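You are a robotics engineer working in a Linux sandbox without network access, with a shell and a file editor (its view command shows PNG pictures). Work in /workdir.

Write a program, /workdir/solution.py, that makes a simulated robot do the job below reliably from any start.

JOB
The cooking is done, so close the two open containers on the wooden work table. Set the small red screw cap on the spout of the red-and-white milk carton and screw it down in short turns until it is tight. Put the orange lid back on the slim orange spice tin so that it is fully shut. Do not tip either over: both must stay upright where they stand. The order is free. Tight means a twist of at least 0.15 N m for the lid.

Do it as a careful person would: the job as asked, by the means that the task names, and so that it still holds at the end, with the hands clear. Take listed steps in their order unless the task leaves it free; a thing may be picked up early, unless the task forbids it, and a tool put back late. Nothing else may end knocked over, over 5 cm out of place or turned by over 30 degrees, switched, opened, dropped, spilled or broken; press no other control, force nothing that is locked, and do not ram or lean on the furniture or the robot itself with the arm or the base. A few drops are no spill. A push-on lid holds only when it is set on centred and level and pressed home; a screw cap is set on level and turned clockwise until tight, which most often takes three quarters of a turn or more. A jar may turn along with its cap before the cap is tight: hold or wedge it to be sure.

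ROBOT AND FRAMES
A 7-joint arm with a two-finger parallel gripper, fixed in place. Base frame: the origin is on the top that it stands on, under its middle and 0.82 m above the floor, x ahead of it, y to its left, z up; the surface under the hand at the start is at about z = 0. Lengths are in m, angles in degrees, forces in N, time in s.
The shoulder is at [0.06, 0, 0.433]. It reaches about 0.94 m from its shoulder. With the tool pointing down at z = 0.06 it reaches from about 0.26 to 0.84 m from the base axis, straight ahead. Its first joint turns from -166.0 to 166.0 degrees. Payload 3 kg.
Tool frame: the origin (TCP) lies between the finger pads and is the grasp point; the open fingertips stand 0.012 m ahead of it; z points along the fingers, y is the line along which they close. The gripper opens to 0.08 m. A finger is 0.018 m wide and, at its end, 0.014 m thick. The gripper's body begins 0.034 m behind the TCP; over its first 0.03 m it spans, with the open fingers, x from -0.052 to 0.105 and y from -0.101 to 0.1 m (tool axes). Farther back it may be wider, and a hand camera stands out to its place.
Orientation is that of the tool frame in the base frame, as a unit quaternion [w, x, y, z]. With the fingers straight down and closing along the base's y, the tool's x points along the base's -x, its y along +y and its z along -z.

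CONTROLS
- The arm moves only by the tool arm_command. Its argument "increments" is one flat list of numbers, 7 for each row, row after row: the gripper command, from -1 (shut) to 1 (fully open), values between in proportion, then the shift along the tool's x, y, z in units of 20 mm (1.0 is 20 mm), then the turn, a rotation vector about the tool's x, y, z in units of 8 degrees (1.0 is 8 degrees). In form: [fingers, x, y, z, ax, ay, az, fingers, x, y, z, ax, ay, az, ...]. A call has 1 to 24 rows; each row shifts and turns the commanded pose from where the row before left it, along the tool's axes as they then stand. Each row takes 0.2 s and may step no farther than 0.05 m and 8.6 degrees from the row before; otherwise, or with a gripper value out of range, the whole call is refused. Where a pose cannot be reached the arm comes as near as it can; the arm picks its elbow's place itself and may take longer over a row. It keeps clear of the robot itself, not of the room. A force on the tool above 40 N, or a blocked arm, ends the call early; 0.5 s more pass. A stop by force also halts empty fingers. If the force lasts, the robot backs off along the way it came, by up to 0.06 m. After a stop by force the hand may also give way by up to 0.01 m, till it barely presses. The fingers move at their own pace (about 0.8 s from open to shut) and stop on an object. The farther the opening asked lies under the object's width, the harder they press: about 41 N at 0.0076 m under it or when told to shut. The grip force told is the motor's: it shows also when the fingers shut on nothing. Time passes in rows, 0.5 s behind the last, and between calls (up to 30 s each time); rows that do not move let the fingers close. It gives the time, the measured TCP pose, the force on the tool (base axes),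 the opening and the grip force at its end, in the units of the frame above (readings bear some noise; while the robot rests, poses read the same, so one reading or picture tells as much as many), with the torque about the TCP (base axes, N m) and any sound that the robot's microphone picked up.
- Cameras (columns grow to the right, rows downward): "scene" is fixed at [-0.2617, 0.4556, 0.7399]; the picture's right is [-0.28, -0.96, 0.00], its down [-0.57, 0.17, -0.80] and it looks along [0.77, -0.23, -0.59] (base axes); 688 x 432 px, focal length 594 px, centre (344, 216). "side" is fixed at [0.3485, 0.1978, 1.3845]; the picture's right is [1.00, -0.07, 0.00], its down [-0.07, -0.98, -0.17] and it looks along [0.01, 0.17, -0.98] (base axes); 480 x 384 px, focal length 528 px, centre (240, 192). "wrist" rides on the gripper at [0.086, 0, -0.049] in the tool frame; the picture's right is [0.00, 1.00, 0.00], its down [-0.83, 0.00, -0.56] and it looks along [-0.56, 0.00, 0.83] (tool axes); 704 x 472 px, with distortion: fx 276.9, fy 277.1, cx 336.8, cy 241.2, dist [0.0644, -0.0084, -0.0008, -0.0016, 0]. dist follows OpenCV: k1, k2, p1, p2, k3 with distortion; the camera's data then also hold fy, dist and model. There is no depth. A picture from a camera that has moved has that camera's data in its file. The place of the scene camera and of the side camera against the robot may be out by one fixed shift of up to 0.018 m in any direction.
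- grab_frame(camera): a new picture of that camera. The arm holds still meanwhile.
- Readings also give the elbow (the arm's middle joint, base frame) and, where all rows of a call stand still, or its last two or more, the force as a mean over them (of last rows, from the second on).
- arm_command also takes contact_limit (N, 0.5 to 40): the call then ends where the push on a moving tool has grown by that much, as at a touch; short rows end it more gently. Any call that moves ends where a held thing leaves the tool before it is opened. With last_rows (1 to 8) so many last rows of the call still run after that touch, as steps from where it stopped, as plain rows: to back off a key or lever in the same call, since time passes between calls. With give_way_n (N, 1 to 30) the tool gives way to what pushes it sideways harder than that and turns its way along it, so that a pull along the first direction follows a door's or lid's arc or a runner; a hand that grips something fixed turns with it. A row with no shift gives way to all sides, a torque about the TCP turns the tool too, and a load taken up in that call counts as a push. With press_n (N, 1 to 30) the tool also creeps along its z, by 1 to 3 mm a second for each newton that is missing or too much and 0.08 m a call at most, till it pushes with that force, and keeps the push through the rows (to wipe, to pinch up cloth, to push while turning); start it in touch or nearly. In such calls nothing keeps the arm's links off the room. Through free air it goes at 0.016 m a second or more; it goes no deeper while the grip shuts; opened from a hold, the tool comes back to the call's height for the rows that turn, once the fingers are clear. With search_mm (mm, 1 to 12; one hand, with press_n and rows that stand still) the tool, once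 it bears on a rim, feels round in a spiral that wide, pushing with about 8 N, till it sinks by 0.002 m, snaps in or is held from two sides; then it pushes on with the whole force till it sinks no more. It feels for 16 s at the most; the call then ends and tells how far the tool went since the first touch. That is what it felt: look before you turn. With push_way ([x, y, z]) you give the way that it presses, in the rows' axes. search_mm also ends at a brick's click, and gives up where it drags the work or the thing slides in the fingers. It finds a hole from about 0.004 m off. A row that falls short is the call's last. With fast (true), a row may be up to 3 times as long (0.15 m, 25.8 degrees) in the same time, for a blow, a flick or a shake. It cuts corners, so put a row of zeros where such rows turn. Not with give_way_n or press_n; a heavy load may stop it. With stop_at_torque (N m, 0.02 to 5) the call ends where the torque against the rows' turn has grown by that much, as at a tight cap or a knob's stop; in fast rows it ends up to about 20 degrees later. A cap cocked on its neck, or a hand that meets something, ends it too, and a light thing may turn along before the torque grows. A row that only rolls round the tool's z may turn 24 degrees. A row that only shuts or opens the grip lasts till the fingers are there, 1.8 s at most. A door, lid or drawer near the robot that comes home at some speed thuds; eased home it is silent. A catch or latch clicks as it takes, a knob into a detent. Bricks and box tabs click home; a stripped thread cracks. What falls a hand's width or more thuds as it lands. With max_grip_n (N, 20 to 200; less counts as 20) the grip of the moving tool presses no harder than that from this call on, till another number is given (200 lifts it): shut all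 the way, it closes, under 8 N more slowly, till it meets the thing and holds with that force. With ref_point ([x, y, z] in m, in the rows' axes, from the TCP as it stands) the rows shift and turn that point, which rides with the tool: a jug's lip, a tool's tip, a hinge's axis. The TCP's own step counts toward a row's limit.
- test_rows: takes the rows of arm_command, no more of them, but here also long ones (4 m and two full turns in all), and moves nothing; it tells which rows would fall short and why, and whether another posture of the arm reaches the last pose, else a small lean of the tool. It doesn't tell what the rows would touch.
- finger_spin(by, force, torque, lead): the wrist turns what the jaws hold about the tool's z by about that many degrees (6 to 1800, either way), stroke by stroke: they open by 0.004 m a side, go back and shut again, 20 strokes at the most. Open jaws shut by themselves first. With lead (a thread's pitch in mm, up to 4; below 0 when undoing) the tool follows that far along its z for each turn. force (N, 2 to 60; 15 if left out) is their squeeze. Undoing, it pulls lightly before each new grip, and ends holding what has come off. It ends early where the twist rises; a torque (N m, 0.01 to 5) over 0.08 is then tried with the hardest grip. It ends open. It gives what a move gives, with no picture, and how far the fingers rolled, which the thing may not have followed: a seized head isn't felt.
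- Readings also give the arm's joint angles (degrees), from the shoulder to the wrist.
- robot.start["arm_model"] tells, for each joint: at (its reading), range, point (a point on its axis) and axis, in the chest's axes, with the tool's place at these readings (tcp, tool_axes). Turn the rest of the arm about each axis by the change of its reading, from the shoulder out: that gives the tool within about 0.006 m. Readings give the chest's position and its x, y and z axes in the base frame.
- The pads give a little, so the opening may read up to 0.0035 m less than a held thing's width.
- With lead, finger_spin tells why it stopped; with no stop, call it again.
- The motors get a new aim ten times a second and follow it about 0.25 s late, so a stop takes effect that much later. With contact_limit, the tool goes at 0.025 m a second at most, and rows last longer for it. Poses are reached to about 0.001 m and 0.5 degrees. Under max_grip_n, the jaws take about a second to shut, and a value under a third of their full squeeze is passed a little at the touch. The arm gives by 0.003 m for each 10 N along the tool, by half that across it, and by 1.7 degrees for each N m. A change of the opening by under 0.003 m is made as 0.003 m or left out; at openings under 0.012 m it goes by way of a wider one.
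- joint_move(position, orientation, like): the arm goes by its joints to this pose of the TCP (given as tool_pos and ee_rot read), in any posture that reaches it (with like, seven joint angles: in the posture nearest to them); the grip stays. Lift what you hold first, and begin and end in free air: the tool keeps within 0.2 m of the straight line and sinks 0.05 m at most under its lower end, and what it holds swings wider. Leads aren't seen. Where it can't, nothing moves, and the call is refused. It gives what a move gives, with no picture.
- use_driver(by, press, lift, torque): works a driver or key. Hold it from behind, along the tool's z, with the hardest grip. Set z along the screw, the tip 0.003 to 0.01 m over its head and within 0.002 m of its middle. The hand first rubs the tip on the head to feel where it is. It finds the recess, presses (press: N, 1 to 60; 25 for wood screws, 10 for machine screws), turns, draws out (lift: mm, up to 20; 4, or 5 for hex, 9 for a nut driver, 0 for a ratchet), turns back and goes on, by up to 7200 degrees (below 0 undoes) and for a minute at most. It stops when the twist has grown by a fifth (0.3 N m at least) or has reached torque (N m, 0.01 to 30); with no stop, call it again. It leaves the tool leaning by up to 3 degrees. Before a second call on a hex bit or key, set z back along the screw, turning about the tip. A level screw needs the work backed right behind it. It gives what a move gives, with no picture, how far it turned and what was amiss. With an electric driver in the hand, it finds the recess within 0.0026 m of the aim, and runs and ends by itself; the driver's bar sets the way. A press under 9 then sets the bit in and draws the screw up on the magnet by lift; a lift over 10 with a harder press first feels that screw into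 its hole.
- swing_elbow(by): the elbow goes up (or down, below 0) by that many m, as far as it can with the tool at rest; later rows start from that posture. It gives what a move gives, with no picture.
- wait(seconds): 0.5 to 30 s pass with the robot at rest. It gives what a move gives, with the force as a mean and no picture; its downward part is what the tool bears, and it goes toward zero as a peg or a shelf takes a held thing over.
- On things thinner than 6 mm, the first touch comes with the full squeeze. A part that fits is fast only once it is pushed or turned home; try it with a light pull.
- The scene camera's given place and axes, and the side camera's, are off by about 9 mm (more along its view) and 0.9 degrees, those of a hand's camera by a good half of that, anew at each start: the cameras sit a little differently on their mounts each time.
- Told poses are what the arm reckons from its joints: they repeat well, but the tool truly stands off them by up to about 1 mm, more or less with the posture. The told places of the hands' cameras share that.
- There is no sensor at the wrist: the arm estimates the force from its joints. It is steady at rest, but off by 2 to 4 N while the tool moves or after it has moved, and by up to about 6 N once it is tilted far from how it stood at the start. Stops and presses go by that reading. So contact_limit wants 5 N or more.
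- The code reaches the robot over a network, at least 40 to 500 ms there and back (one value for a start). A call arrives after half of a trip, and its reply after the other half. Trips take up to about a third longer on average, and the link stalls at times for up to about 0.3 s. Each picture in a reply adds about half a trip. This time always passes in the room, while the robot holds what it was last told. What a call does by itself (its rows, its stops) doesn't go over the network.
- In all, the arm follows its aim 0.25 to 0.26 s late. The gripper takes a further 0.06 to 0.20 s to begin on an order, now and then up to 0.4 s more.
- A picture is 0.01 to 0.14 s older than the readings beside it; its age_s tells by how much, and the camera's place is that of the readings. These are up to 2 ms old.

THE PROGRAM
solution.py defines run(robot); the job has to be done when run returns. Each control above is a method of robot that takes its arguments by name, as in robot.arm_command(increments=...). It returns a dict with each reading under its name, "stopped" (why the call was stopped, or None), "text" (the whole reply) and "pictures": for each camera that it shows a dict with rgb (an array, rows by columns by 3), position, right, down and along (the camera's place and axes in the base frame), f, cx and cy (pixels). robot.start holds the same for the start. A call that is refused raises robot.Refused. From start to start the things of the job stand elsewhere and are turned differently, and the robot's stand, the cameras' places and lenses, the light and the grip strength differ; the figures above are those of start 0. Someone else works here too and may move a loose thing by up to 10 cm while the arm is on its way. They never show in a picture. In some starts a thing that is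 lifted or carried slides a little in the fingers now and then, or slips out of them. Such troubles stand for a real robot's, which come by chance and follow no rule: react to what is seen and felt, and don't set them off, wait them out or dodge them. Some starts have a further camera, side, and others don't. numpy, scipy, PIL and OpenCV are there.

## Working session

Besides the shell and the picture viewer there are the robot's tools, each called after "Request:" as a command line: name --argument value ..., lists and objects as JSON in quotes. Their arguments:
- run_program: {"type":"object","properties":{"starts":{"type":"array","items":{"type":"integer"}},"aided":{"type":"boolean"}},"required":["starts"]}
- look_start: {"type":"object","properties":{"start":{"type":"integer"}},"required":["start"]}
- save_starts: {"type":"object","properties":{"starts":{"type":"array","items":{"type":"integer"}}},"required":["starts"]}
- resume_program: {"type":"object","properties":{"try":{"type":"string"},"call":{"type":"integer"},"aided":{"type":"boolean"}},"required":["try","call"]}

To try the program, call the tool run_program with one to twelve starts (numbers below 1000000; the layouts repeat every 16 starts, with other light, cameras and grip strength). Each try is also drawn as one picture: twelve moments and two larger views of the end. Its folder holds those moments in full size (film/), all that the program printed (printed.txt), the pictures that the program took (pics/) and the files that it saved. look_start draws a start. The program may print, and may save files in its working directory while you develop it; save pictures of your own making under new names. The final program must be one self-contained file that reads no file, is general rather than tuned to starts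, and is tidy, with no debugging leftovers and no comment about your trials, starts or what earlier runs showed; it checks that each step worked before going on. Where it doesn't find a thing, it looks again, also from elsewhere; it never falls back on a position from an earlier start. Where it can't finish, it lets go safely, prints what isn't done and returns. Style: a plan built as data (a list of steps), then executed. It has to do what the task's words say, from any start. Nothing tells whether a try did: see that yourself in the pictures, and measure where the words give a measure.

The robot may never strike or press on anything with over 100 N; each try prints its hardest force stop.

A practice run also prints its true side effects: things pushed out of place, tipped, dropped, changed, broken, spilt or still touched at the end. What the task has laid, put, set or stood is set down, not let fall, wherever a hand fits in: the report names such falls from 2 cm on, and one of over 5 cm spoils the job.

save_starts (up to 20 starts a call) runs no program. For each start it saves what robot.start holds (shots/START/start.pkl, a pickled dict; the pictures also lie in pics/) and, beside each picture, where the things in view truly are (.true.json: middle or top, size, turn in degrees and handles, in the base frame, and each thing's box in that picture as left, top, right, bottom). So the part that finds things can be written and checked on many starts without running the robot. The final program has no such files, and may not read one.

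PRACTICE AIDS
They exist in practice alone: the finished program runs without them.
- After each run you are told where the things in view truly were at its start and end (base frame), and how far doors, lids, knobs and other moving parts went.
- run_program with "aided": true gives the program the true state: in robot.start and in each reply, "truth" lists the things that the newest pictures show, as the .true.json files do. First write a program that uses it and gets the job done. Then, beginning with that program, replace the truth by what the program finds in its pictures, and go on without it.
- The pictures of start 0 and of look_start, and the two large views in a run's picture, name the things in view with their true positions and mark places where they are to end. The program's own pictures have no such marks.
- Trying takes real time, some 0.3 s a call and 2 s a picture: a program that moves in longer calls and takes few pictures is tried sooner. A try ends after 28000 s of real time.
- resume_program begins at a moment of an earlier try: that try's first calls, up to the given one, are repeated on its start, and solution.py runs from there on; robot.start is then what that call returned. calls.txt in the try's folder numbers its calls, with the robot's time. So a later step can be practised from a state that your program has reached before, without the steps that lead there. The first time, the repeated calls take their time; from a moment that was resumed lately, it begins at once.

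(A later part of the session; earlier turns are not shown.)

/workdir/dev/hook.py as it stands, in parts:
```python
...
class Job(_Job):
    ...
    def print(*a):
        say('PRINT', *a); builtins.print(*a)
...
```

```bash
cd /workdir && for f in e4 e5 e6 x_corner; do echo "--- $f"; cat dev/$f.py; done; for d in runs/00[5-7]* runs/01[0-2]*; do echo "=== $d"; tail -45 $d/printed.txt | cut -c1-200; done | head -190
```

```text
--- e4
def run(robot):
    a=A(robot); a.g=-1
    a.note(robot.wait(seconds=0.5))
    def show(tag,rep):
        print(tag,'t',rep['t'],'p',rep['tool_pos'],'F',rep['wrist_force'],'T',rep['torque'],'w',rep['gripper_width'],rep['gripper_force'],'yaw %.1f'%a.yaw,rep['stopped'],[ (k,v) for k,v in rep.items() if k not in ('stopped', 'text', 't', 'tool_pos', 'ee_rot', 'wrist_force', 'torque', 'gripper_width', 'gripper_force', 'joint angles', 'elbow', "joints allow a turn about the tool's z of", 'chest position', 'chest axes', 'truth', 'pictures')])
    a.show=show
    def T(n1='lid',n2='milk carton'):
        a.pic(); l,m=a.truth[n1],a.truth[n2]
        print('      lid',l['centre'],l['yaw'],l['tilt'],'on',m['centre'],m['yaw'],m['tilt'],'rel',(l['yaw']-m['yaw']+90)%360-90)
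    p0=a.p
    a.grip(-1)
    a.cmd([[-1,0,0,0,0,0,0]]*5,'press',press_n=25); T()
    for i in range(2):
        d=a.R.T@(p0-a.p); a.cmd([[-1,d[0]/.02,d[1]/.02,0,0,0,0],[-1,0,0,0,0,0,0]],'corr',press_n=25)
    T()
    for i in range(4):
        r=a.cmd([[-1,0,0,0,0,0,0.5]]*14,'turn',press_n=25,stop_at_torque=0.25); T()
        if r['stopped']: 
            for k in range(4): show('w',a.note(robot.wait(seconds=0.5)))
    a.cmd([[-1,0,0,0,0,0,0]]*5,'press',press_n=1)
    a.grip(1); T()
    a.go(a.p+[0,0,0.05],a.R,'up'); T()
    c=np.array([0.453,0.481,0.007]); m=np.array([0.619,0.479,0.054])
    R=down(45)
    a.go([c[0],c[1],0.28],R); 
    a.go([m[0],m[1],0.28],R); a.go([m[0],m[1],0.16],R); a.pic()
    a.go([m[0],m[1],0.28],R);a.go([c[0],c[1],0.28],R);
    R=down(135); a.go([c[0],c[1],0.28],R);
    a.go([c[0],c[1],0.06],R); a.pic()
    for i in range(3): a.go([c[0],c[1],0.0145],R,'down',step=0.01)
    a.pic()
    a.grip(-1,max_grip_n=25); T('cinnamon tin lid','cinnamon tin')
    a.go([c[0],c[1],0.28],R);R=down(45);a.go([m[0],m[1],0.28],R)
    for i in range(3): a.go([m[0],m[1],0.135],R,'over')
    T('cinnamon tin lid','cinnamon tin')
    a.save()
--- e5
def run(robot):
    a=A(robot); a.g=-1
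    a.note(robot.wait(seconds=0.5))
    def show(tag,rep):
        print(tag,'t',rep['t'],'p',rep['tool_pos'],'F',rep['wrist_force'],'T',rep['torque'],'w',rep['gripper_width'],'q',rep['ee_rot'],rep['stopped'],[ (k,v) for k,v in rep.items() if k not in ('mean force','stopped', 'text', 't', 'tool_pos', 'ee_rot', 'wrist_force', 'torque', 'gripper_width', 'gripper_force', 'joint angles', 'elbow', "joints allow a turn about the tool's z of", 'chest position', 'chest axes', 'truth', 'pictures')])
    def T(n1='cinnamon tin lid',n2='cinnamon tin'):
        r=a.pic(); l,m=a.truth[n1],a.truth[n2]
        print('      lid',l['centre'],l['foot_top_z'],l['tilt'],'on',m['centre'],m['tilt'],r['pictures']['wrist']['position'])
    a.show=lambda *x:None
    p0=a.p; c=np.zeros(3)
    R=a.R
    for d in [(0,0,0)]*2+[(.3,0,0)]*5+[(-.3,0,0)]*5+[(0,.3,0)]*4+[(0,-.3,0)]*4+[(1,0,0),(-1,0,0)]*2+[(0,0,2),(0,0,-2)]*3+[(0,0,10),(0,0,-10)]*3:
        d=np.array(d,float); c+=d
        a.cmd([[-1,*(R.T@d/20),0,0,0]]); print(c,np.round((a.p-p0)*1000,1),np.round((a.p-p0)*1000-c,1),np.round(Rot.from_matrix(a.R@R.T).as_rotvec(degrees=True),2))
    a.show=show
    T()
    a.go([0.618,0.479,0.125],R); T()
    a.cmd([[-1,0,0,0.1,0,0,0]]*10,'set',contact_limit=6); T()
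    for f in (5,10,15,20,25,30):
        a.cmd([[-1,0,0,0,0,0,0]]*5,'press',press_n=f); T()
    a.save()
--- e6
def run(robot):
    a=A(robot); a.show=lambda *x:None
    c=robot.start['pictures']['scene']
    print(c['position'],c['right'],c['down'],c['along'])
    al,dn,rt=c['along'],c['down'],c['right']
    P=c['position']+0.55*al+0.10*dn+0.05*rt
    print(P)
    a.go(a.p+[0,0,0.05],a.R)
    a.go([0.4,0.35,0.45],a.R)
    for x in (rt,-al,-rt,al):
        z=dn; R=np.c_[x,np.cross(z,x),z]
        U,_,V=np.linalg.svd(R); R=U@V
        q=Rot.from_matrix(R).as_quat()
        try:
            rep=robot.joint_move(position=P.tolist(),orientation=[q[3],q[0],q[1],q[2]]); a.note(rep); print(rep['tool_pos'],rep['joint angles'])
            a.pic('scene'); a.pic('wrist')
        except robot.Refused as e: print('ref',e)
    a.save()
--- x_corner
def run(robot):
    arm=Arm(Tap(robot)); arm.opening=0.0
    for yaw,x,y,leans in ((0.0,0.54,0.39,(0,27,33,40,50)),(180.0,0.54,0.39,(-60,-70))):
        for lean in leans:
            try:
                p=np.array([x,y,0.08,yaw,lean]); 
                if lean in (0,-60): arm.travel(np.array([x,y,0.27,yaw,0.0])); arm.go(at_height(p,0.27))
                arm.go(p,0.02); arm.settle(at_height(p,0.06))
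                arm.send(line(arm.pose,at_height(p,0.005),0.001),contact_limit=6)
                arm.look(); print(lean,arm.seen,arm.reading['wrist_force'],arm.reading['torque'],arm.reading['stopped'] and arm.reading['stopped'][:60],arm.reading['joint angles'])
                arm.go(at_height(arm.pose,0.08),0.01)
            except Exception as e: print(lean,e)
    arm.go(at_height(arm.pose,0.27))
=== runs/005_start2
grip t 55.3 p [0.5069, 0.3381, 0.2084] F [-1.3, -0.5, 0.2] T [-0.16, -0.06, 0.08] w 0.0262 32.4 yaw 126.0 None [('mean force', [-1.01, -0.36, -0.01])]
press t 57.1 p [0.5082, 0.3398, 0.2087] F [-5.3, -2.2, 24.9] T [-0.27, 0.14, -0.04] w 0.0262 32.6 yaw 126.0 None [('mean force', [-4.97, -2.1, 21.01])]
      lid [0.508, 0.34, 0.198] 37.0 1 on [0.507, 0.339, 0.099] -121.0 1 rel 158.0
corr t 58.8 p [0.5074, 0.3388, 0.2084] F [-5.7, -1.4, 24.7] T [-0.03, -0.08, -0.13] w 0.0262 33.4 yaw 126.0 None []
corr t 60.0 p [0.5071, 0.338, 0.2082] F [-5.5, -1.3, 25.3] T [0.08, -0.06, -0.12] w 0.0262 33.6 yaw 126.0 None []
      lid [0.507, 0.338, 0.198] 37.0 0 on [0.506, 0.338, 0.099] -121.0 0 rel 158.0
turn t 65.3 p [0.507, 0.3383, 0.2074] F [-5.4, -1.2, 24.8] T [-0.13, -0.16, -0.04] w 0.0262 32.7 yaw 69.9 None []
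      lid [0.507, 0.338, 0.197] -20.0 0 on [0.507, 0.338, 0.099] -122.0 0 rel 102.0
turn t 69.8 p [0.5068, 0.3385, 0.2066] F [-4.0, -0.1, 24.4] T [-0.2, -0.16, -0.01] w 0.0262 33.1 yaw 14.0 None []
      lid [0.508, 0.338, 0.197] -76.0 1 on [0.507, 0.338, 0.099] -122.0 0 rel 46.0
turn t 73.8 p [0.5085, 0.3405, 0.2057] F [-0.3, 3.1, 23.9] T [-0.19, -0.02, -0.01] w 0.0262 33.8 yaw -41.5 None []
      lid [0.509, 0.339, 0.196] -131.0 0 on [0.51, 0.339, 0.099] -130.0 0 rel -1.0
turn t 78.5 p [0.5075, 0.3384, 0.2056] F [-1.2, 0.7, 2.0] T [-0.18, 0.01, 0.03] w 0.0262 32.8 yaw -78.3 stopped in row 10: the torque grew by the amount asked; the commanded pose is now the measured o
      lid [0.508, 0.336, 0.196] -167.0 0 on [0.508, 0.336, 0.099] -151.0 0 rel -16.0
w t 80.3 p [0.5078, 0.3384, 0.2056] F [-1.7, 1.1, 0.9] T [-0.15, 0.04, 0.02] w 0.0262 33.1 yaw -78.4 None [('mean force', [-1.39, 1.19, 1.0])]
w t 81.6 p [0.5078, 0.3384, 0.2056] F [-1.5, 1.3, 1.1] T [-0.16, 0.06, 0.02] w 0.0262 32.5 yaw -78.4 None [('mean force', [-1.38, 1.3, 0.94])]
w t 82.9 p [0.5078, 0.3384, 0.2056] F [-1.5, 1.3, 1.0] T [-0.15, 0.06, 0.02] w 0.0262 32.8 yaw -78.4 None [('mean force', [-1.39, 1.36, 0.91])]
w t 84.2 p [0.5078, 0.3384, 0.2056] F [-1.3, 1.3, 0.9] T [-0.16, 0.08, 0.02] w 0.0262 33.2 yaw -78.4 None [('mean force', [-1.38, 1.35, 0.91])]
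press t 86.0 p [0.5078, 0.3384, 0.2056] F [-1.5, 1.4, 0.9] T [-0.15, 0.07, 0.02] w 0.0262 33.4 yaw -78.4 None [('mean force', [-1.37, 1.35, 0.89])]
grip t 87.6 p [0.5078, 0.3381, 0.2048] F [0.0, 0.5, 0.2] T [0.02, -0.01, 0.09] w 0.0798 0.0 yaw -78.4 None [('mean force', [-0.16, 0.81, 0.47])]
      lid [0.508, 0.336, 0.196] -167.0 0 on [0.508, 0.336, 0.099] -151.0 0 rel -16.0
up t 89.3 p [0.5077, 0.3381, 0.2554] F [0.4, -0.8, 0.2] T [0.09, 0.13, -0.09] w 0.0798 0.1 yaw -78.4 None []
      lid [0.508, 0.336, 0.196] -167.0 0 on [0.508, 0.336, 0.099] -151.0 0 rel -16.0
 t 93.8 p [0.4525, 0.4815, 0.2793] F [0.1, 1.2, -0.2] T [-0.08, 0.04, -0.08] w 0.0798 0.2 yaw 45.2 None []
 t 95.6 p [0.619, 0.4789, 0.2808] F [-1.3, 0.7, 0.6] T [-0.1, -0.22, -0.11] w 0.0798 0.0 yaw 45.2 None []
 t 97.2 p [0.62, 0.4789, 0.1599] F [0.0, -0.2, 0.6] T [0.02, -0.03, -0.09] w 0.0798 0.1 yaw 45.2 None []
 t 99.3 p [0.618, 0.4791, 0.2801] F [0.0, 0.0, -1.7] T [0.04, 0.03, -0.2] w 0.0798 0.0 yaw 44.7 None []
 t 101.1 p [0.453, 0.4803, 0.28] F [0.2, 1.4, -0.2] T [-0.04, 0.02, -0.03] w 0.0798 0.0 yaw 45.0 None []
 t 104.4 p [0.4533, 0.4815, 0.2795] F [-1.1, 1.4, 0.8] T [-0.15, -0.09, -0.06] w 0.0798 0.0 yaw 135.1 None []
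 t 106.4 p [0.4548, 0.4817, 0.0596] F [-0.4, 0.9, -0.5] T [-0.15, 0.05, -0.14] w 0.0798 0.2 yaw 134.9 None []
down t 108.7 p [0.4523, 0.4804, 0.0151] F [0.8, 1.3, -0.2] T [-0.13, 0.12, -0.01] w 0.0798 0.0 yaw 134.9 None []
down t 109.7 p [0.4526, 0.481, 0.0138] F [-0.8, 1.6, 0.3] T [-0.23, -0.13, -0.1] w 0.0798 0.1 yaw 135.3 None []
down t 110.7 p [0.4536, 0.4817, 0.0153] F [-0.2, 1.2, 0.4] T [-0.21, -0.08, -0.09] w 0.0798 0.0 yaw 134.8 None []
grip t 113.2 p [0.4536, 0.4818, 0.0152] F [-1.2, 0.8, -0.3] T [-0.1, -0.16, -0.1] w 0.0486 22.9 yaw 135.0 None [('mean force', [-0.8, 0.7, -0.34])]
      lid [0.453, 0.481, 0.007] 135.0 0 on [0.619, 0.479, 0.054] 134.0 0 rel 1.0
 t 115.9 p [0.4516, 0.48, 0.2791] F [0.3, 0.2, -0.9] T [-0.03, 0.03, -0.01] w 0.0486 22.7 yaw 135.0 None []
 t 119.2 p [0.6195, 0.4791, 0.2804] F [-0.5, 0.3, 0.1] T [-0.15, -0.13, -0.07] w 0.0486 22.3 yaw 45.3 None []
over t 120.9 p [0.6176, 0.4798, 0.1355] F [-0.8, 0.6, -0.9] T [-0.03, -0.03, -0.1] w 0.0486 22.6 yaw 44.9 None []
over t 122.0 p [0.6202, 0.4793, 0.1356] F [-0.7, 0.0, -1.4] T [-0.05, 0.05, -0.07] w 0.0486 22.9 yaw 44.9 None []
over t 123.0 p [0.6185, 0.4782, 0.1339] F [-0.2, 0.0, -1.6] T [0.0, -0.06, -0.06] w 0.0486 22.7 yaw 44.8 None []
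      lid [0.62, 0.478, 0.126] 45.0 1 on [0.619, 0.479, 0.054] 134.0 0 rel -89.0
=== runs/006_start2
[0.9 0.  0. ] [ 1.1 -0.1  0.7] [ 0.2 -0.1  0.7] [0. 0. 0.]
[0.6 0.  0. ] [1.1 0.  0.7] [0.5 0.  0.7] [0. 0. 0.]
[0.3 0.  0. ] [0.3 0.6 0.5] [-0.   0.6  0.5] [0. 0. 0.]
[-0.  0.  0.] [-0.4 -0.5  0.6] [-0.4 -0.5  0.6] [0. 0. 0.]
[-0.   0.3  0. ] [-0.3 -0.4  0.6] [-0.3 -0.7  0.6] [0. 0. 0.]
[-0.   0.6  0. ] [0.4 0.4 0.5] [ 0.4 -0.2  0.5] [0. 0. 0.]
[-0.   0.9  0. ] [-0.6  0.9  0.3] [-0.6 -0.   0.3] [ 0.   -0.   -0.15]
[-0.   1.2  0. ] [-0.5  1.   0.5] [-0.5 -0.2  0.5] [-0.11 -0.04 -0.  ]
[-0.   0.9  0. ] [-0.5  0.9  0.5] [-0.5 -0.   0.5] [-0.11 -0.04 -0.  ]
[-0.   0.6  0. ] [-0.5  0.9  0.5] [-0.5  0.3  0.5] [-0.11 -0.04 -0.  ]
[-0.   0.3  0. ] [0.4 0.4 0.6] [0.4 0.1 0.6] [-0.11 -0.04 -0.  ]
[-0. -0.  0.] [-0.4 -0.4  0.3] [-0.4 -0.4  0.3] [-0.11 -0.04 -0.  ]
[ 1. -0.  0.] [1.3 0.1 0.4] [0.3 0.1 0.4] [-0.11 -0.04 -0.  ]
[-0. -0.  0.] [-0.3 -0.5  0.2] [-0.3 -0.5  0.2] [-0.11 -0.04 -0.  ]
[ 1. -0.  0.] [ 1.3 -0.2  0.3] [ 0.3 -0.2  0.3] [-0.11 -0.04 -0.  ]
[-0. -0.  0.] [0.3 0.4 0. ] [0.3 0.4 0. ] [-0.11 -0.04 -0.  ]
[-0. -0.  2.] [ 0.  -0.1  2.3] [ 0.  -0.1  0.3] [-0.11 -0.04 -0.  ]
[-0. -0.  0.] [0.1 0.2 0.3] [0.1 0.2 0.3] [-0.11 -0.04 -0.  ]
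[-0. -0.  2.] [0.1 0.2 2.1] [0.1 0.2 0.1] [-0.11 -0.04 -0.  ]
[-0. -0.  0.] [0.1 0.1 0.2] [0.1 0.1 0.2] [-0.11 -0.04 -0.  ]
[-0. -0.  2.] [-0.1 -0.1  2.5] [-0.1 -0.1  0.5] [-0.11 -0.04 -0.  ]
[-0. -0.  0.] [0.1 0.1 0.9] [0.1 0.1 0.9] [-0.11 -0.04 -0.  ]
[-0. -0. 10.] [-0.1 -0.3  9.7] [-0.1 -0.3 -0.3] [-0.11 -0.04 -0.  ]
[-0. -0.  0.] [0.  0.  0.6] [0.  0.  0.6] [-0.11 -0.04 -0.  ]
[-0. -0. 10.] [-0.3 -0.3  9.5] [-0.3 -0.3 -0.5] [-0.11 -0.04 -0.  ]
[-0. -0.  0.] [-0.3 -0.1  0.7] [-0.3 -0.1  0.7] [-0.11 -0.04 -0.  ]
[-0. -0. 10.] [-0.4 -0.4 10.4] [-0.4 -0.4  0.4] [-0.11 -0.04 -0.  ]
[-0. -0.  0.] [0.2 0.2 1.3] [0.2 0.2 1.3] [ 0.04 -0.11  0.  ]
      lid [0.62, 0.478, 0.127] [0.12, 0.135] 1 on [0.619, 0.479, 0.054] 0 [0.5574 0.4178 0.1841]
 t 162.8 p [0.6171, 0.4786, 0.1248] F [-1.4, 0.7, -0.3] T [-0.09, -0.2, -0.08] w 0.0486 q [0.002, -0.382, 0.924, -0.002] None []
      lid [0.618, 0.478, 0.116] [0.108, 0.123] 1 on [0.619, 0.479, 0.054] 0 [0.5563 0.418  0.1726]
set t 166.0 p [0.6177, 0.4794, 0.1121] F [-1.0, 0.3, 1.2] T [-0.01, -0.03, -0.03] w 0.0486 q [0.001, -0.382, 0.924, -0.003] stopped in row 9: the force on the tool changed by as much as was asked; the
      lid [0.619, 0.479, 0.104] [0.097, 0.112] 1 on [0.619, 0.479, 0.054] 0 [0.5567 0.4191 0.1613]
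press t 168.3 p [0.6176, 0.4792, 0.1119] F [0.2, 0.2, 3.6] T [0.06, 0.03, -0.06] w 0.0486 q [0.002, -0.381, 0.924, -0.001] None []
      lid [0.619, 0.479, 0.104] [0.097, 0.111] 1 on [0.619, 0.479, 0.054] 0 [0.5566 0.4187 0.1609]
press t 170.6 p [0.6184, 0.4797, 0.1106] F [-2.9, -1.1, 8.4] T [0.01, 0.04, -0.13] w 0.0486 q [0.002, -0.382, 0.924, -0.001] None [('heard', 'snap')]
      lid [0.619, 0.48, 0.103] [0.096, 0.11] 0 on [0.619, 0.479, 0.054] 0 [0.5572 0.4188 0.1595]
press t 172.8 p [0.6192, 0.48, 0.1083] F [-3.6, -0.9, 13.9] T [-0.05, -0.1, -0.07] w 0.049 q [0.004, -0.382, 0.924, -0.001] None []
      lid [0.62, 0.48, 0.103] [0.096, 0.11] 1 on [0.62, 0.479, 0.054] 1 [0.5581 0.4194 0.1567]
press t 175.1 p [0.6201, 0.4813, 0.1075] F [-4.8, -2.2, 19.8] T [0.13, -0.18, -0.1] w 0.049 q [0.005, -0.382, 0.924, 0.001] None []
      lid [0.621, 0.481, 0.103] [0.096, 0.111] 1 on [0.62, 0.48, 0.054] 1 [0.5589 0.4202 0.1558]
press t 177.4 p [0.6203, 0.4814, 0.1074] F [-5.4, -2.3, 24.4] T [0.13, -0.17, -0.09] w 0.049 q [0.007, -0.382, 0.924, 0.002] None []
      lid [0.621, 0.481, 0.103] [0.096, 0.111] 1 on [0.62, 0.48, 0.054] 1 [0.559  0.4202 0.1552]
press t 179.7 p [0.6215, 0.4828, 0.1076] F [-4.8, -3.8, 30.4] T [0.01, -0.13, -0.11] w 0.049 q [0.009, -0.382, 0.924, 0.002] None []
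      lid [0.622, 0.482, 0.103] [0.096, 0.111] 2 on [0.621, 0.481, 0.054] 2 [0.5598 0.4214 0.1552]
=== runs/007_start15
[ 0.2851 -0.4024  0.4774] [ 0.9998 -0.018   0.    ] [-0.0053 -0.2966 -0.955 ] [ 0.0172  0.9548 -0.2967]
[0.344  0.0922 0.2187]
[0.3439, 0.0928, 0.2187] [99.1, -72.6, -86.5, 162.1, -83.7, 91.7, -98.2]
[0.3439, 0.0924, 0.2187] [66.2, -15.1, -48.2, 166.7, -45.7, 39.8, -29.5]
[0.3441, 0.0918, 0.2185] [83.7, -23.4, -67.8, 165.3, -56.5, 47.5, 67.9]
[0.3441, 0.0924, 0.2187] [137.4, 42.6, -93.1, 166.5, 48.3, 41.0, 85.8]
=== runs/010_start5
[53.7, -15.1, 15.1, 165.0, 8.2, 29.7, 1.3] [0.1964, 0.3216, 0.2595]
[65.9, -14.6, 1.2, 164.9, 0.5, 29.6, -83.4] [0.1969, 0.3221, 0.26]
[81.1, -15.1, -16.0, 165.0, -8.2, 29.6, -167.4] [0.1965, 0.3219, 0.2594]
[82.3, -7.7, -16.9, 165.2, -5.7, 22.3, -169.2] [0.1973, 0.3217, 0.2255]
[70.9, -7.2, -4.4, 165.2, -1.2, 22.1, -82.2] [0.1971, 0.3218, 0.2245]
[59.7, -7.3, 7.9, 165.4, 2.6, 21.8, 5.2] [0.1971, 0.3217, 0.2244]
[52.4, -7.5, 16.1, 165.4, 5.1, 21.8, 93.8] [0.1964, 0.3219, 0.2244]
[53.9, -22.5, 14.6, 163.4, 8.9, 38.8, 90.5] [0.1974, 0.3218, 0.2999]
=== runs/011_start2
      lid [0.508, 0.338, 0.197] -107.0 1 milk [0.507, 0.338, 0.099] -121.0 0 rel 14.0 tcp [0.5069 0.3391 0.2069] z [0.1077 0.4302]
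press t 63.0 p [0.5072, 0.3391, 0.2067] F [-2.33, -0.06, 6.16] T [0.18, -0.16, -0.04] w 0.0262 33.4  
null [-0.534  0.03   0.   ] t 64.5 p [0.5067, 0.3393, 0.2067] F [-1.83, 0.62, 5.78] T [0.15, -0.2, -0.03] w 0.0262 33.3  
      lid [0.507, 0.338, 0.197] -107.0 1 milk [0.507, 0.338, 0.099] -121.0 0 rel 14.0 tcp [0.5064 0.3393 0.2068] z [0.1535 0.4933]
turn 6 t 66.2 p [0.5067, 0.3392, 0.2066] F [-2.4, 0.6, 5.0] T [0.23, -0.24, 0.05] w 0.0262 33.7  
      lid [0.507, 0.338, 0.196] -115.0 1 milk [0.507, 0.338, 0.099] -122.0 0 rel 7.0 tcp [0.5067 0.339  0.2068] z [0.29  0.694]
turn 6 t 67.9 p [0.507, 0.34, 0.2067] F [0.0, 4.5, 6.6] T [0.15, -0.16, 0.02] w 0.0262 33.2  
      lid [0.508, 0.339, 0.196] -123.0 0 milk [0.507, 0.339, 0.099] -128.0 0 rel 5.0 tcp [0.5069 0.3398 0.2067] z [0.4821 0.9172]
turn 6 t 69.6 p [0.5081, 0.3394, 0.2066] F [1.6, 1.9, 6.7] T [0.24, -0.25, 0.09] w 0.0262 33.2  
      lid [0.509, 0.338, 0.196] -130.0 0 milk [0.509, 0.338, 0.099] -134.0 0 rel 4.0 tcp [0.5082 0.3392 0.2066] z [0.7046 0.4793]
press t 71.7 p [0.5082, 0.3394, 0.2066] F [0.56, 0.87, 9.33] T [0.17, -0.27, 0.04] w 0.0262 33.4  
null [-0.138  0.21   0.   ] t 73.1 p [0.508, 0.3395, 0.2066] F [0.28, 0.63, 10.02] T [0.18, -0.25, 0.14] w 0.0262 33.5  
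null [0.198 0.36  0.   ] t 74.6 p [0.5084, 0.3398, 0.2066] F [-1.51, 0.89, 10.06] T [0.17, -0.24, -0.01] w 0.0262 32.6  
null [-0.156  0.63   0.   ] t 76.0 p [0.508, 0.3398, 0.2066] F [-0.98, -0.14, 10.17] T [0.12, -0.31, 0.0] w 0.0262 32.7  
      lid [0.509, 0.339, 0.196] -131.0 0 milk [0.508, 0.339, 0.099] -135.0 0 rel 4.0 tcp [0.5081 0.3396 0.2066] z [0.6899 0.3554]
turn 10 t 77.7 p [0.5074, 0.3406, 0.2064] F [-1.7, 1.5, 9.4] T [0.17, -0.3, 0.08] w 0.0262 33.1  
      lid [0.508, 0.339, 0.196] -139.0 0 milk [0.508, 0.339, 0.099] -137.0 0 rel -2.0 tcp [0.5075 0.3402 0.2066] z [0.8542 0.436 ]
turn 10 t 79.3 p [0.5085, 0.3409, 0.2064] F [1.9, 3.3, 11.2] T [-0.06, -0.19, 0.03] w 0.0262 32.9  
      lid [0.509, 0.34, 0.196] -147.0 0 milk [0.509, 0.34, 0.099] -143.0 0 rel -4.0 tcp [0.5083 0.3408 0.2065] z [0.7913 0.5512]
press t 81.4 p [0.5087, 0.341, 0.2063] F [-0.92, 2.26, 14.78] T [-0.03, -0.23, 0.05] w 0.0262 32.9  
null [-0.27  1.2   0.  ] t 82.8 p [0.5086, 0.3412, 0.2063] F [-0.88, -0.98, 16.06] T [0.01, -0.2, 0.07] w 0.0262 32.7  
null [-0.414  0.66   0.   ] t 84.2 p [0.5086, 0.341, 0.2063] F [-0.92, 1.66, 15.42] T [0.01, -0.18, 0.03] w 0.0262 33.0  
null [-0.498  1.08   0.   ] t 85.7 p [0.5085, 0.3411, 0.2063] F [1.24, 0.77, 14.83] T [0.0, -0.18, 0.04] w 0.0262 32.5  
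null [0.078 1.17  0.   ] t 87.1 p [0.5085, 0.3411, 0.2063] F [-1.06, -0.13, 14.11] T [0.04, -0.3, -0.02] w 0.0262 33.2  
      lid [0.509, 0.34, 0.196] -148.0 0 milk [0.509, 0.34, 0.099] -143.0 0 rel -5.0 tcp [0.5086 0.341  0.2065] z [0.614  0.5537]
turn 15 t 88.8 p [0.5101, 0.3414, 0.2061] F [0.0, 0.6, 14.9] T [0.04, -0.35, 0.06] w 0.0262 32.8  
      lid [0.51, 0.34, 0.196] -155.0 0 milk [0.51, 0.34, 0.099] -149.0 0 rel -6.0 tcp [0.5095 0.3413 0.2065] z [0.803  0.4217]
turn 15 t 90.4 p [0.51, 0.3412, 0.206] F [-1.0, -0.3, 15.6] T [0.06, -0.35, 0.2] w 0.0262 33.2  
      lid [0.51, 0.34, 0.196] -162.0 0 milk [0.51, 0.34, 0.099] -150.0 0 rel -12.0 tcp [0.5096 0.3411 0.2063] z [0.6626 0.378 ]
press t 92.5 p [0.51, 0.3413, 0.206] F [-2.2, -0.77, 19.26] T [0.05, -0.11, 0.17] w 0.0262 33.2  
null [-0.306  0.75   0.   ] t 93.9 p [0.5099, 0.3412, 0.2059] F [-0.18, 1.36, 20.05] T [0.01, -0.11, 0.14] w 0.0262 33.2  
      lid [0.51, 0.34, 0.196] -163.0 0 milk [0.51, 0.34, 0.099] -151.0 0 rel -12.0 tcp [0.5094 0.3411 0.2063] z [0.8217 0.3567]
turn 20 t 95.7 p [0.5098, 0.3409, 0.2059] F [0.7, 2.9, 17.7] T [-0.13, -0.2, 0.16] w 0.0262 33.2  
      lid [0.51, 0.34, 0.196] -170.0 0 milk [0.51, 0.34, 0.099] -155.0 0 rel -15.0 tcp [0.5095 0.3408 0.2063] z [0.6227 0.3978]
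turn 20 t 97.4 p [0.5096, 0.3407, 0.206] F [0.6, -2.8, 19.5] T [0.08, -0.06, 0.08] w 0.0262 33.3  
      lid [0.51, 0.339, 0.196] -178.0 0 milk [0.51, 0.339, 0.099] -163.0 0 rel -15.0 tcp [0.5093 0.3403 0.2061] z [0.6274 0.1359]
press t 99.6 p [0.5099, 0.341, 0.2061] F [-2.48, -4.56, 29.15] T [-0.13, 0.0, -0.11] w 0.0262 32.6  
null [-0.84 -0.81  0.  ] t 101.0 p [0.5096, 0.3406, 0.206] F [-0.33, -1.07, 28.5] T [0.06, -0.01, -0.01] w 0.0262 33.0  
null [-0.684 -1.26   0.   ] t 102.4 p [0.5096, 0.3406, 0.2059] F [-0.15, -0.77, 30.27] T [0.03, 0.04, -0.02] w 0.0262 33.0  
null [-0.498 -1.62   0.   ] t 103.8 p [0.5097, 0.3406, 0.2059] F [-1.74, 0.26, 30.29] T [0.06, 0.05, 0.06] w 0.0262 33.1  
      lid [0.51, 0.339, 0.196] -178.0 0 milk [0.51, 0.339, 0.099] -163.0 0 rel -15.0 tcp [0.5095 0.3403 0.2062] z [0.8141 0.5533]
turn 30 t 105.5 p [0.5098, 0.3396, 0.2045] F [-0.2, 2.3, 28.7] T [-0.07, 0.04, 0.11] w 0.0262 32.7  
      lid [0.51, 0.339, 0.196] -180.0 0 milk [0.51, 0.339, 0.099] -164.0 0 rel -16.0 tcp [0.5096 0.3397 0.2045] z [0.2883 0.6152]
turn 30 t 107.2 p [0.5099, 0.3389, 0.2042] F [-1.4, 0.1, 31.4] T [-0.1, 0.04, 0.28] w 0.0258 33.3  
      lid [0.51, 0.338, 0.196] 174.0 0 milk [0.51, 0.338, 0.099] -170.0 0 rel -16.0 tcp [0.5099 0.3389 0.2043] z [0.2582 0.6027]
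=== runs/012_start5
Could not find the carton: the arm did not get there: out of reach
Could not set the cap on the spout: ('the cap does not go onto the carton', <Stage.LOOSE: 2>)
Could not find the tin: the tin does not stay in its place
Could not find the tin: the tin does not stay in its place
Could not find the tin: the tin does not stay in its place
Could not find the tin: the tin does not stay in its place
Not done: find the tin; pick up the lid; set the lid on the tin; press the lid home; check the lid
```

```bash
cd /workdir && for s in 038_start109 037_start83; do echo == $s; sed -n '/STEP screw the cap/,/STEP find the tin/p' runs/$s/dbg.txt | grep -E "step|underside|heading|grip" | cut -c1-150 | tail -32; done
```

```text
== 038_start109
[154]       underside 0.1921 1.0 0.73 
[157]    grip 0.0259 34.0
[167]       heading 5.1 0.6 tool [  0.3128   0.3735   0.2072 125.126    0.0546] 21.5 -0.08 
[169]       heading 4.5 0.64 tool [  0.312    0.3732   0.2068 105.0137   0.0746] 21.8 -0.05 
[169]     step 20.0 followed 0.6 along 0
[171]       heading 4.4 0.61 tool [ 0.3123  0.3734  0.2066 85.3086  0.5563] 18.4 0.05 
[171]     step 20.0 followed 0.1 along 0
[173]       heading 4.0 0.59 tool [ 0.3126  0.3735  0.2064 65.0638  0.4708] 20.6 -0.15 
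[173]     step 20.0 followed 0.3 along 0
[175]       heading 4.1 0.58 tool [ 0.3126  0.3734  0.206  44.9485  0.6004] 22.4 0.0 
[175]     step 20.0 followed -0.0 along 0
[177]       heading 4.4 0.66 tool [ 0.3124  0.3728  0.2057 24.9212  0.7443] 21.3 -0.1 
[177]     step 20.0 followed -0.4 along 0
[185]       heading 3.8 0.65 tool [ 0.311   0.372   0.2061 24.9626 -0.4102] 1.8 -0.03 
[189]       underside 0.1909 1.0 0.72 
[194]    grip 0.0263 33.7
[206]       heading 5.0 0.66 tool [  0.3119   0.373    0.2068 124.992    0.6064] 22.6 -0.02 
[208]       heading 4.4 0.67 tool [  0.312    0.3733   0.2068 105.3292   0.454 ] 21.5 -0.03 
[208]     step 20.0 followed 0.5 along 0
[210]       heading 4.4 0.58 tool [ 0.312   0.3736  0.2066 85.3014  0.634 ] 21.2 0.02 
[210]     step 20.0 followed 0.1 along 0
[212]       heading -0.6 0.71 tool [ 0.3122  0.3749  0.2064 65.4004  0.1246] 20.0 0.21 
[212]     step 20.0 followed 5.0 along 0
[214]       heading -8.0 0.72 tool [ 0.3134  0.3741  0.2063 58.0861  0.5355] 20.5 0.07 
[214]     step 7.0 followed 7.3 along 1
[216]       heading -14.8 0.67 tool [ 0.3128  0.3711  0.2065 50.9043  0.4486] 21.5 0.09 
[216]     step 7.0 followed 6.9 along 2
[218]       heading -22.4 0.65 tool [ 0.3108  0.3715  0.2065 43.9307  0.1286] 26.5 0.24 
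[218]     step 7.0 followed 7.5 along 3
[226]       heading -23.0 0.66 tool [ 0.311   0.3726  0.2068 43.8307 -0.2341] 3.4 0.14 
[228]       heading 4.8 0.62 tool [ 0.3108  0.3734  0.2063 72.1496 -0.2802] 2.6 0.06 
[231]       underside 0.1911 1.0 1.0 
== 037_start83
[133]     step 20.0 followed 0.3 along 0
[135]       heading 27.2 0.61 tool [ 0.5838  0.389   0.2058 68.6448  0.4313] 22.4 -0.24 
[135]     step 20.0 followed -0.1 along 0
[137]       heading 27.4 0.61 tool [ 0.5836  0.3893  0.2058 48.7853  0.5992] 22.0 0.01 
[137]     step 20.0 followed -0.2 along 0
[139]       heading 27.3 0.62 tool [ 0.584   0.3896  0.2056 28.8094  0.3744] 20.6 -0.22 
[139]     step 20.0 followed 0.1 along 0
[141]       heading 27.3 0.62 tool [0.5831 0.3891 0.2051 8.6451 0.5223] 20.2 -0.22 
[141]     step 20.0 followed 0.1 along 0
[151]       heading 27.0 0.62 tool [0.5823 0.3883 0.2053 8.6641 0.0638] 2.0 -0.25 
[155]       underside 0.1908 1.0 0.96 
[158]    grip 0.026 37.1
[174]       heading 26.6 0.57 tool [  0.5842   0.389    0.2066 108.7127   0.1524] 21.6 -0.07 
[176]       heading 26.4 0.78 tool [ 0.5839  0.3887  0.2063 88.8895  0.3099] 19.5 0.13 
[176]     step 20.0 followed 0.2 along 0
[178]       heading 26.4 0.67 tool [ 0.5838  0.3889  0.2062 69.0775  0.32  ] 20.4 -0.04 
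[178]     step 20.0 followed -0.0 along 0
[180]       heading 20.4 0.62 tool [ 0.5846  0.3905  0.206  49.2142  0.7937] 21.8 0.2 
[180]     step 20.0 followed 6.0 along 0
[182]       heading 15.3 0.59 tool [ 0.5845  0.3881  0.206  41.7764  0.2487] 19.8 0.12 
[182]     step 7.0 followed 5.1 along 0
[184]       heading 13.7 0.58 tool [ 0.5842  0.3877  0.2057 34.5609  0.2427] 21.9 -0.04 
[184]     step 7.0 followed 1.6 along 0
[186]       heading 7.5 0.54 tool [ 0.5832  0.3884  0.2058 27.6282  0.1152] 22.8 0.04 
[186]     step 7.0 followed 6.2 along 1
[188]       heading 0.8 0.54 tool [ 0.5828  0.3897  0.2057 20.6297  0.1007] 22.5 0.05 
[188]     step 7.0 followed 6.6 along 2
[190]       heading 82.9 0.67 tool [ 0.5838  0.3891  0.2058 13.6461  0.1805] 21.0 0.08 
[190]     step 7.0 followed 7.9 along 3
[200]       heading -9.0 0.69 tool [ 0.5834  0.3887  0.2059 13.5588 -0.521 ] 3.0 -0.18 
[202]       heading 27.0 0.58 tool [ 0.5824  0.3888  0.2057 49.3622 -0.9428] 3.7 -0.27 
[205]       underside 0.1901 1.0 0.97 
```

```bash
cd /workdir && python - <<'E'
import glob,re,numpy as np
for d in sorted(glob.glob('runs/02[3-9]_*')+glob.glob('runs/03[0-69]_*')):
    try: T=open(d+'/dbg.txt').read()
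    except: continue
    if 'STEP screw' not in T: continue
    S=T[T.rindex('STEP set the cap') if 'STEP set the cap' in T else 0:]
    S=S[S.index('STEP screw'):] if 'STEP screw' in S else ''
    S=re.split(r'STEP (check|experiment)',S)[0]
    rel=[float(x) for x in re.findall(r'heading .* rel (\S+)',S)]
    if not rel: continue
    u=np.degrees(np.unwrap(np.radians(rel))); u=u[0]-u
    lean=re.findall(r'regrip (\S+)',S)
    steps=re.findall(r'heading .*\] (\S+) \S+ part .* rel (\S+)\n(?:.*\n)??\[\d+\] +step (\S+) followed (\S+) along (\d)',S)
    print(d[5:],'lean',lean[:1],'total %3.0f'%u[-1],'tail',np.round(u[-12:]-u[-1]).astype(int))
E
```

```text
023_start14 lean ['0.0'] total 270 tail [-27  -8   0   1   1   0   1   1   0   0   1   0]
023_start15 lean ['0.0'] total 270 tail [-48 -27  -8   0   1   0   0   0   0   0   0   0]
023_start5 lean ['0.0'] total 270 tail [-7 -5 -6 -6 -5 -3  0  0  0  0  0  0]
023_start7 lean ['0.0'] total 270 tail [-56 -36 -17   0   0   0  -1   0   0   0   0   0]
024_start0 lean ['0.0'] total 269 tail [-45 -25  -6   0   0   0   0  -1   0   0   0   0]
024_start1 lean ['0.0'] total 269 tail [-27  -9   1   1   0   1   1   1   1   1   2   0]
024_start11 lean ['0.0'] total 270 tail [-47 -26 -10   0   0  -1   0  -1   0  -1   0   0]
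024_start12 lean ['0.0'] total 270 tail [-8  0  0  0  0  0  1  0  0  1  0  0]
024_start3 lean ['0.0'] total 269 tail [-26  -7   0   0   0   0  -1   0   0   0   0   0]
025_start16 lean ['0.0'] total 271 tail [-54 -34 -14   0   0   0   0   0   0   0   0   0]
025_start18 lean ['0.0'] total 272 tail [-35 -16   1   0   0   0   0   0   0   0   1   0]
025_start20 lean ['-8.0'] total 270 tail [-92 -73 -53 -34 -33 -33 -14   1   1   1   1   0]
025_start21 lean ['0.0'] total 270 tail [-33 -14   1   0   0   0   0   0   0   0   1   0]
025_start23 lean ['0.0'] total 270 tail [-29 -10   1   0   0   0  -1   1   1   0   0   0]
025_start24 lean ['0.0'] total 256 tail [-73 -53 -52 -52 -32 -13  -1   0   0  -1   0   0]
025_start25 lean ['0.0'] total 271 tail [-36 -16   0   0   0   0   0   0  -1   0   0   0]
025_start26 lean ['0.0'] total 269 tail [-50 -30 -12  -1   1   0   0   0   0   1   1   0]
025_start29 lean ['0.0'] total 270 tail [-31 -11   0   1   1   1   1   1   1   0   0   0]
025_start30 lean ['0.0'] total 268 tail [-28  -9   0   0  -1  -1   0  -1   0   0   0   0]
025_start31 lean ['0.0'] total 271 tail [-34 -14   0   0   0   0   0   0   0   0   0   0]
029_start33 lean ['0.0'] total 269 tail [-54 -34 -14   0   1   0   0   0   0   1   0   0]
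029_start34 lean ['0.0'] total 270 tail [-28  -9   0   1   0   0   0   1   0   0   1   0]
029_start35 lean ['0.0'] total 271 tail [-13  -1  -1   0  -1  -1  -1  -1  -1   0  -1   0]
029_start36 lean ['-8.0'] total 270 tail [1 1 1 0 0 0 0 0 1 1 0 0]
029_start37 lean ['0.0'] total 270 tail [-30 -10  -4   0   0   0   0   0   0   0   0   0]
029_start38 lean ['20.0'] total 271 tail [-46 -45 -25  -5   0   0   0   0   0   0   0   0]
029_start39 lean ['0.0'] total 270 tail [-50 -31 -13   1   1   1   0   1   1   1   1   0]
029_start41 lean ['0.0'] total 269 tail [-50 -30 -10   1   1   1   1   1   1   1   1   0]
029_start47 lean ['0.0'] total 270 tail [-33 -13   0   1   0   0   1   0   1   1   0   0]
030_start48 lean ['0.0'] total 269 tail [1 0 0 0 0 0 0 0 0 0 0 0]
030_start49 lean ['0.0'] total 270 tail [-2  0  0  0  0  0  0  0  0  0  0  0]
030_start51 lean ['0.0'] total 269 tail [-8  1  1  1  0  0  0  1  1  1  1  0]
030_start54 lean ['20.0'] total 270 tail [-16  -3   0   0   0  -1   0  -1  -1   0   0   0]
030_start55 lean ['0.0'] total 270 tail [-12   1   0   0   0   0   0   1   0   0   0   0]
030_start56 lean ['0.0'] total 269 tail [-11   0   0   0   0   0  -1   0  -1   0   0   0]
030_start57 lean ['0.0'] total 266 tail [-65 -64 -45 -25  -8  -5  -1   0   0   0   0   0]
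030_start58 lean ['0.0'] total 256 tail [-77 -57 -56 -56 -36 -14  -2   0   0   1   0   0]
030_start59 lean ['0.0'] total 261 tail [-61 -61 -61 -41 -21  -6  -1  -1  -1  -1  -1   0]
030_start61 lean ['0.0'] total 256 tail [-78 -58 -58 -57 -37 -17  -2  -2  -1  -1  -1   0]
030_start62 lean ['0.0'] total 259 tail [-63 -61 -41 -21  -5   0   0   0   0   0   0   0]
030_start63 lean ['0.0'] total 271 tail [0 0 0 0 0 0 0 0 0 0 0 0]
033_start27 lean ['0.0'] total 271 tail [ 0 -1  0  0  0 -1  0  0  0 -1 -1  0]
033_start40 lean ['0.0'] total 270 tail [-11   0   0   0   0  -1  -1   0   0   0  -1   0]
033_start8 lean ['0.0'] total 270 tail [0 1 1 0 0 0 0 1 0 1 0 0]
034_start10 lean ['0.0'] total 270 tail [-11   1   1   0   0   0   0   0   0   0   0   0]
034_start13 lean ['0.0'] total 368 tail [-7  0  0  0 -1  0  0  0  0  0 -1  0]
034_start40 lean ['0.0'] total 377 tail [ 0  0  0  0 -1  0 -1  0  0  0  0  0]
034_start42 lean ['0.0'] total 442 tail [-58 -59 -58 -39 -19  -3  -1  -1   0   0   0   0]
034_start44 lean ['0.0'] total 194 tail [-45 -56 -53 -44 -33 -23 -19   1   7  25  25   0]
034_start45 lean ['0.0'] total 255 tail [-75 -56 -56 -56 -37 -17  -1  -1  -1  -1  -1   0]
035_start10 lean ['0.0'] total  29 tail [-29 -22 -15   5   6   7   8   8   7   6   4   0]
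035_start40 lean ['0.0'] total 270 tail [1 0 0 0 0 0 0 0 0 0 0 0]
035_start44 lean ['0.0'] total 270 tail [ 0  0 -1  0  0  0  0  0  0  0 -1  0]
035_start45 lean ['0.0'] total  80 tail [-41 -20  -5   3   9  10  10  11  12  15  13   0]
035_start50 lean ['0.0'] total 270 tail [-13   1   1   0   0   1   1   1   1   0   0   0]
035_start52 lean ['-8.0'] total 270 tail [-11  -6   0   0  -1  -1   0   0   0   0   0   0]
036_start10 lean ['0.0'] total 269 tail [0 0 1 1 0 0 1 1 0 1 0 0]
036_start37 lean ['0.0'] total 270 tail [0 1 0 0 0 0 0 0 0 0 0 0]
036_start40 lean ['0.0'] total 258 tail [-59 -59 -59 -39 -20  -3   0   0   0   0   1   0]
036_start50 lean ['0.0'] total 264 tail [-60 -60 -59 -38 -19  -3  -1   0   0   0  -1   0]
036_start52 lean ['-8.0'] total 269 tail [-9  0  0  0  0  0  0  0  1  0  0  0]
039_start13 lean ['0.0'] total 269 tail [-13   1   1   1   1   1   0   1   1   1   1   0]
039_start2 lean ['0.0'] total 271 tail [-12   0   0   0   0   0   0   0   0   0   0   0]
039_start3 lean ['0.0'] total 270 tail [0 1 1 0 0 0 0 0 0 0 0 0]
```

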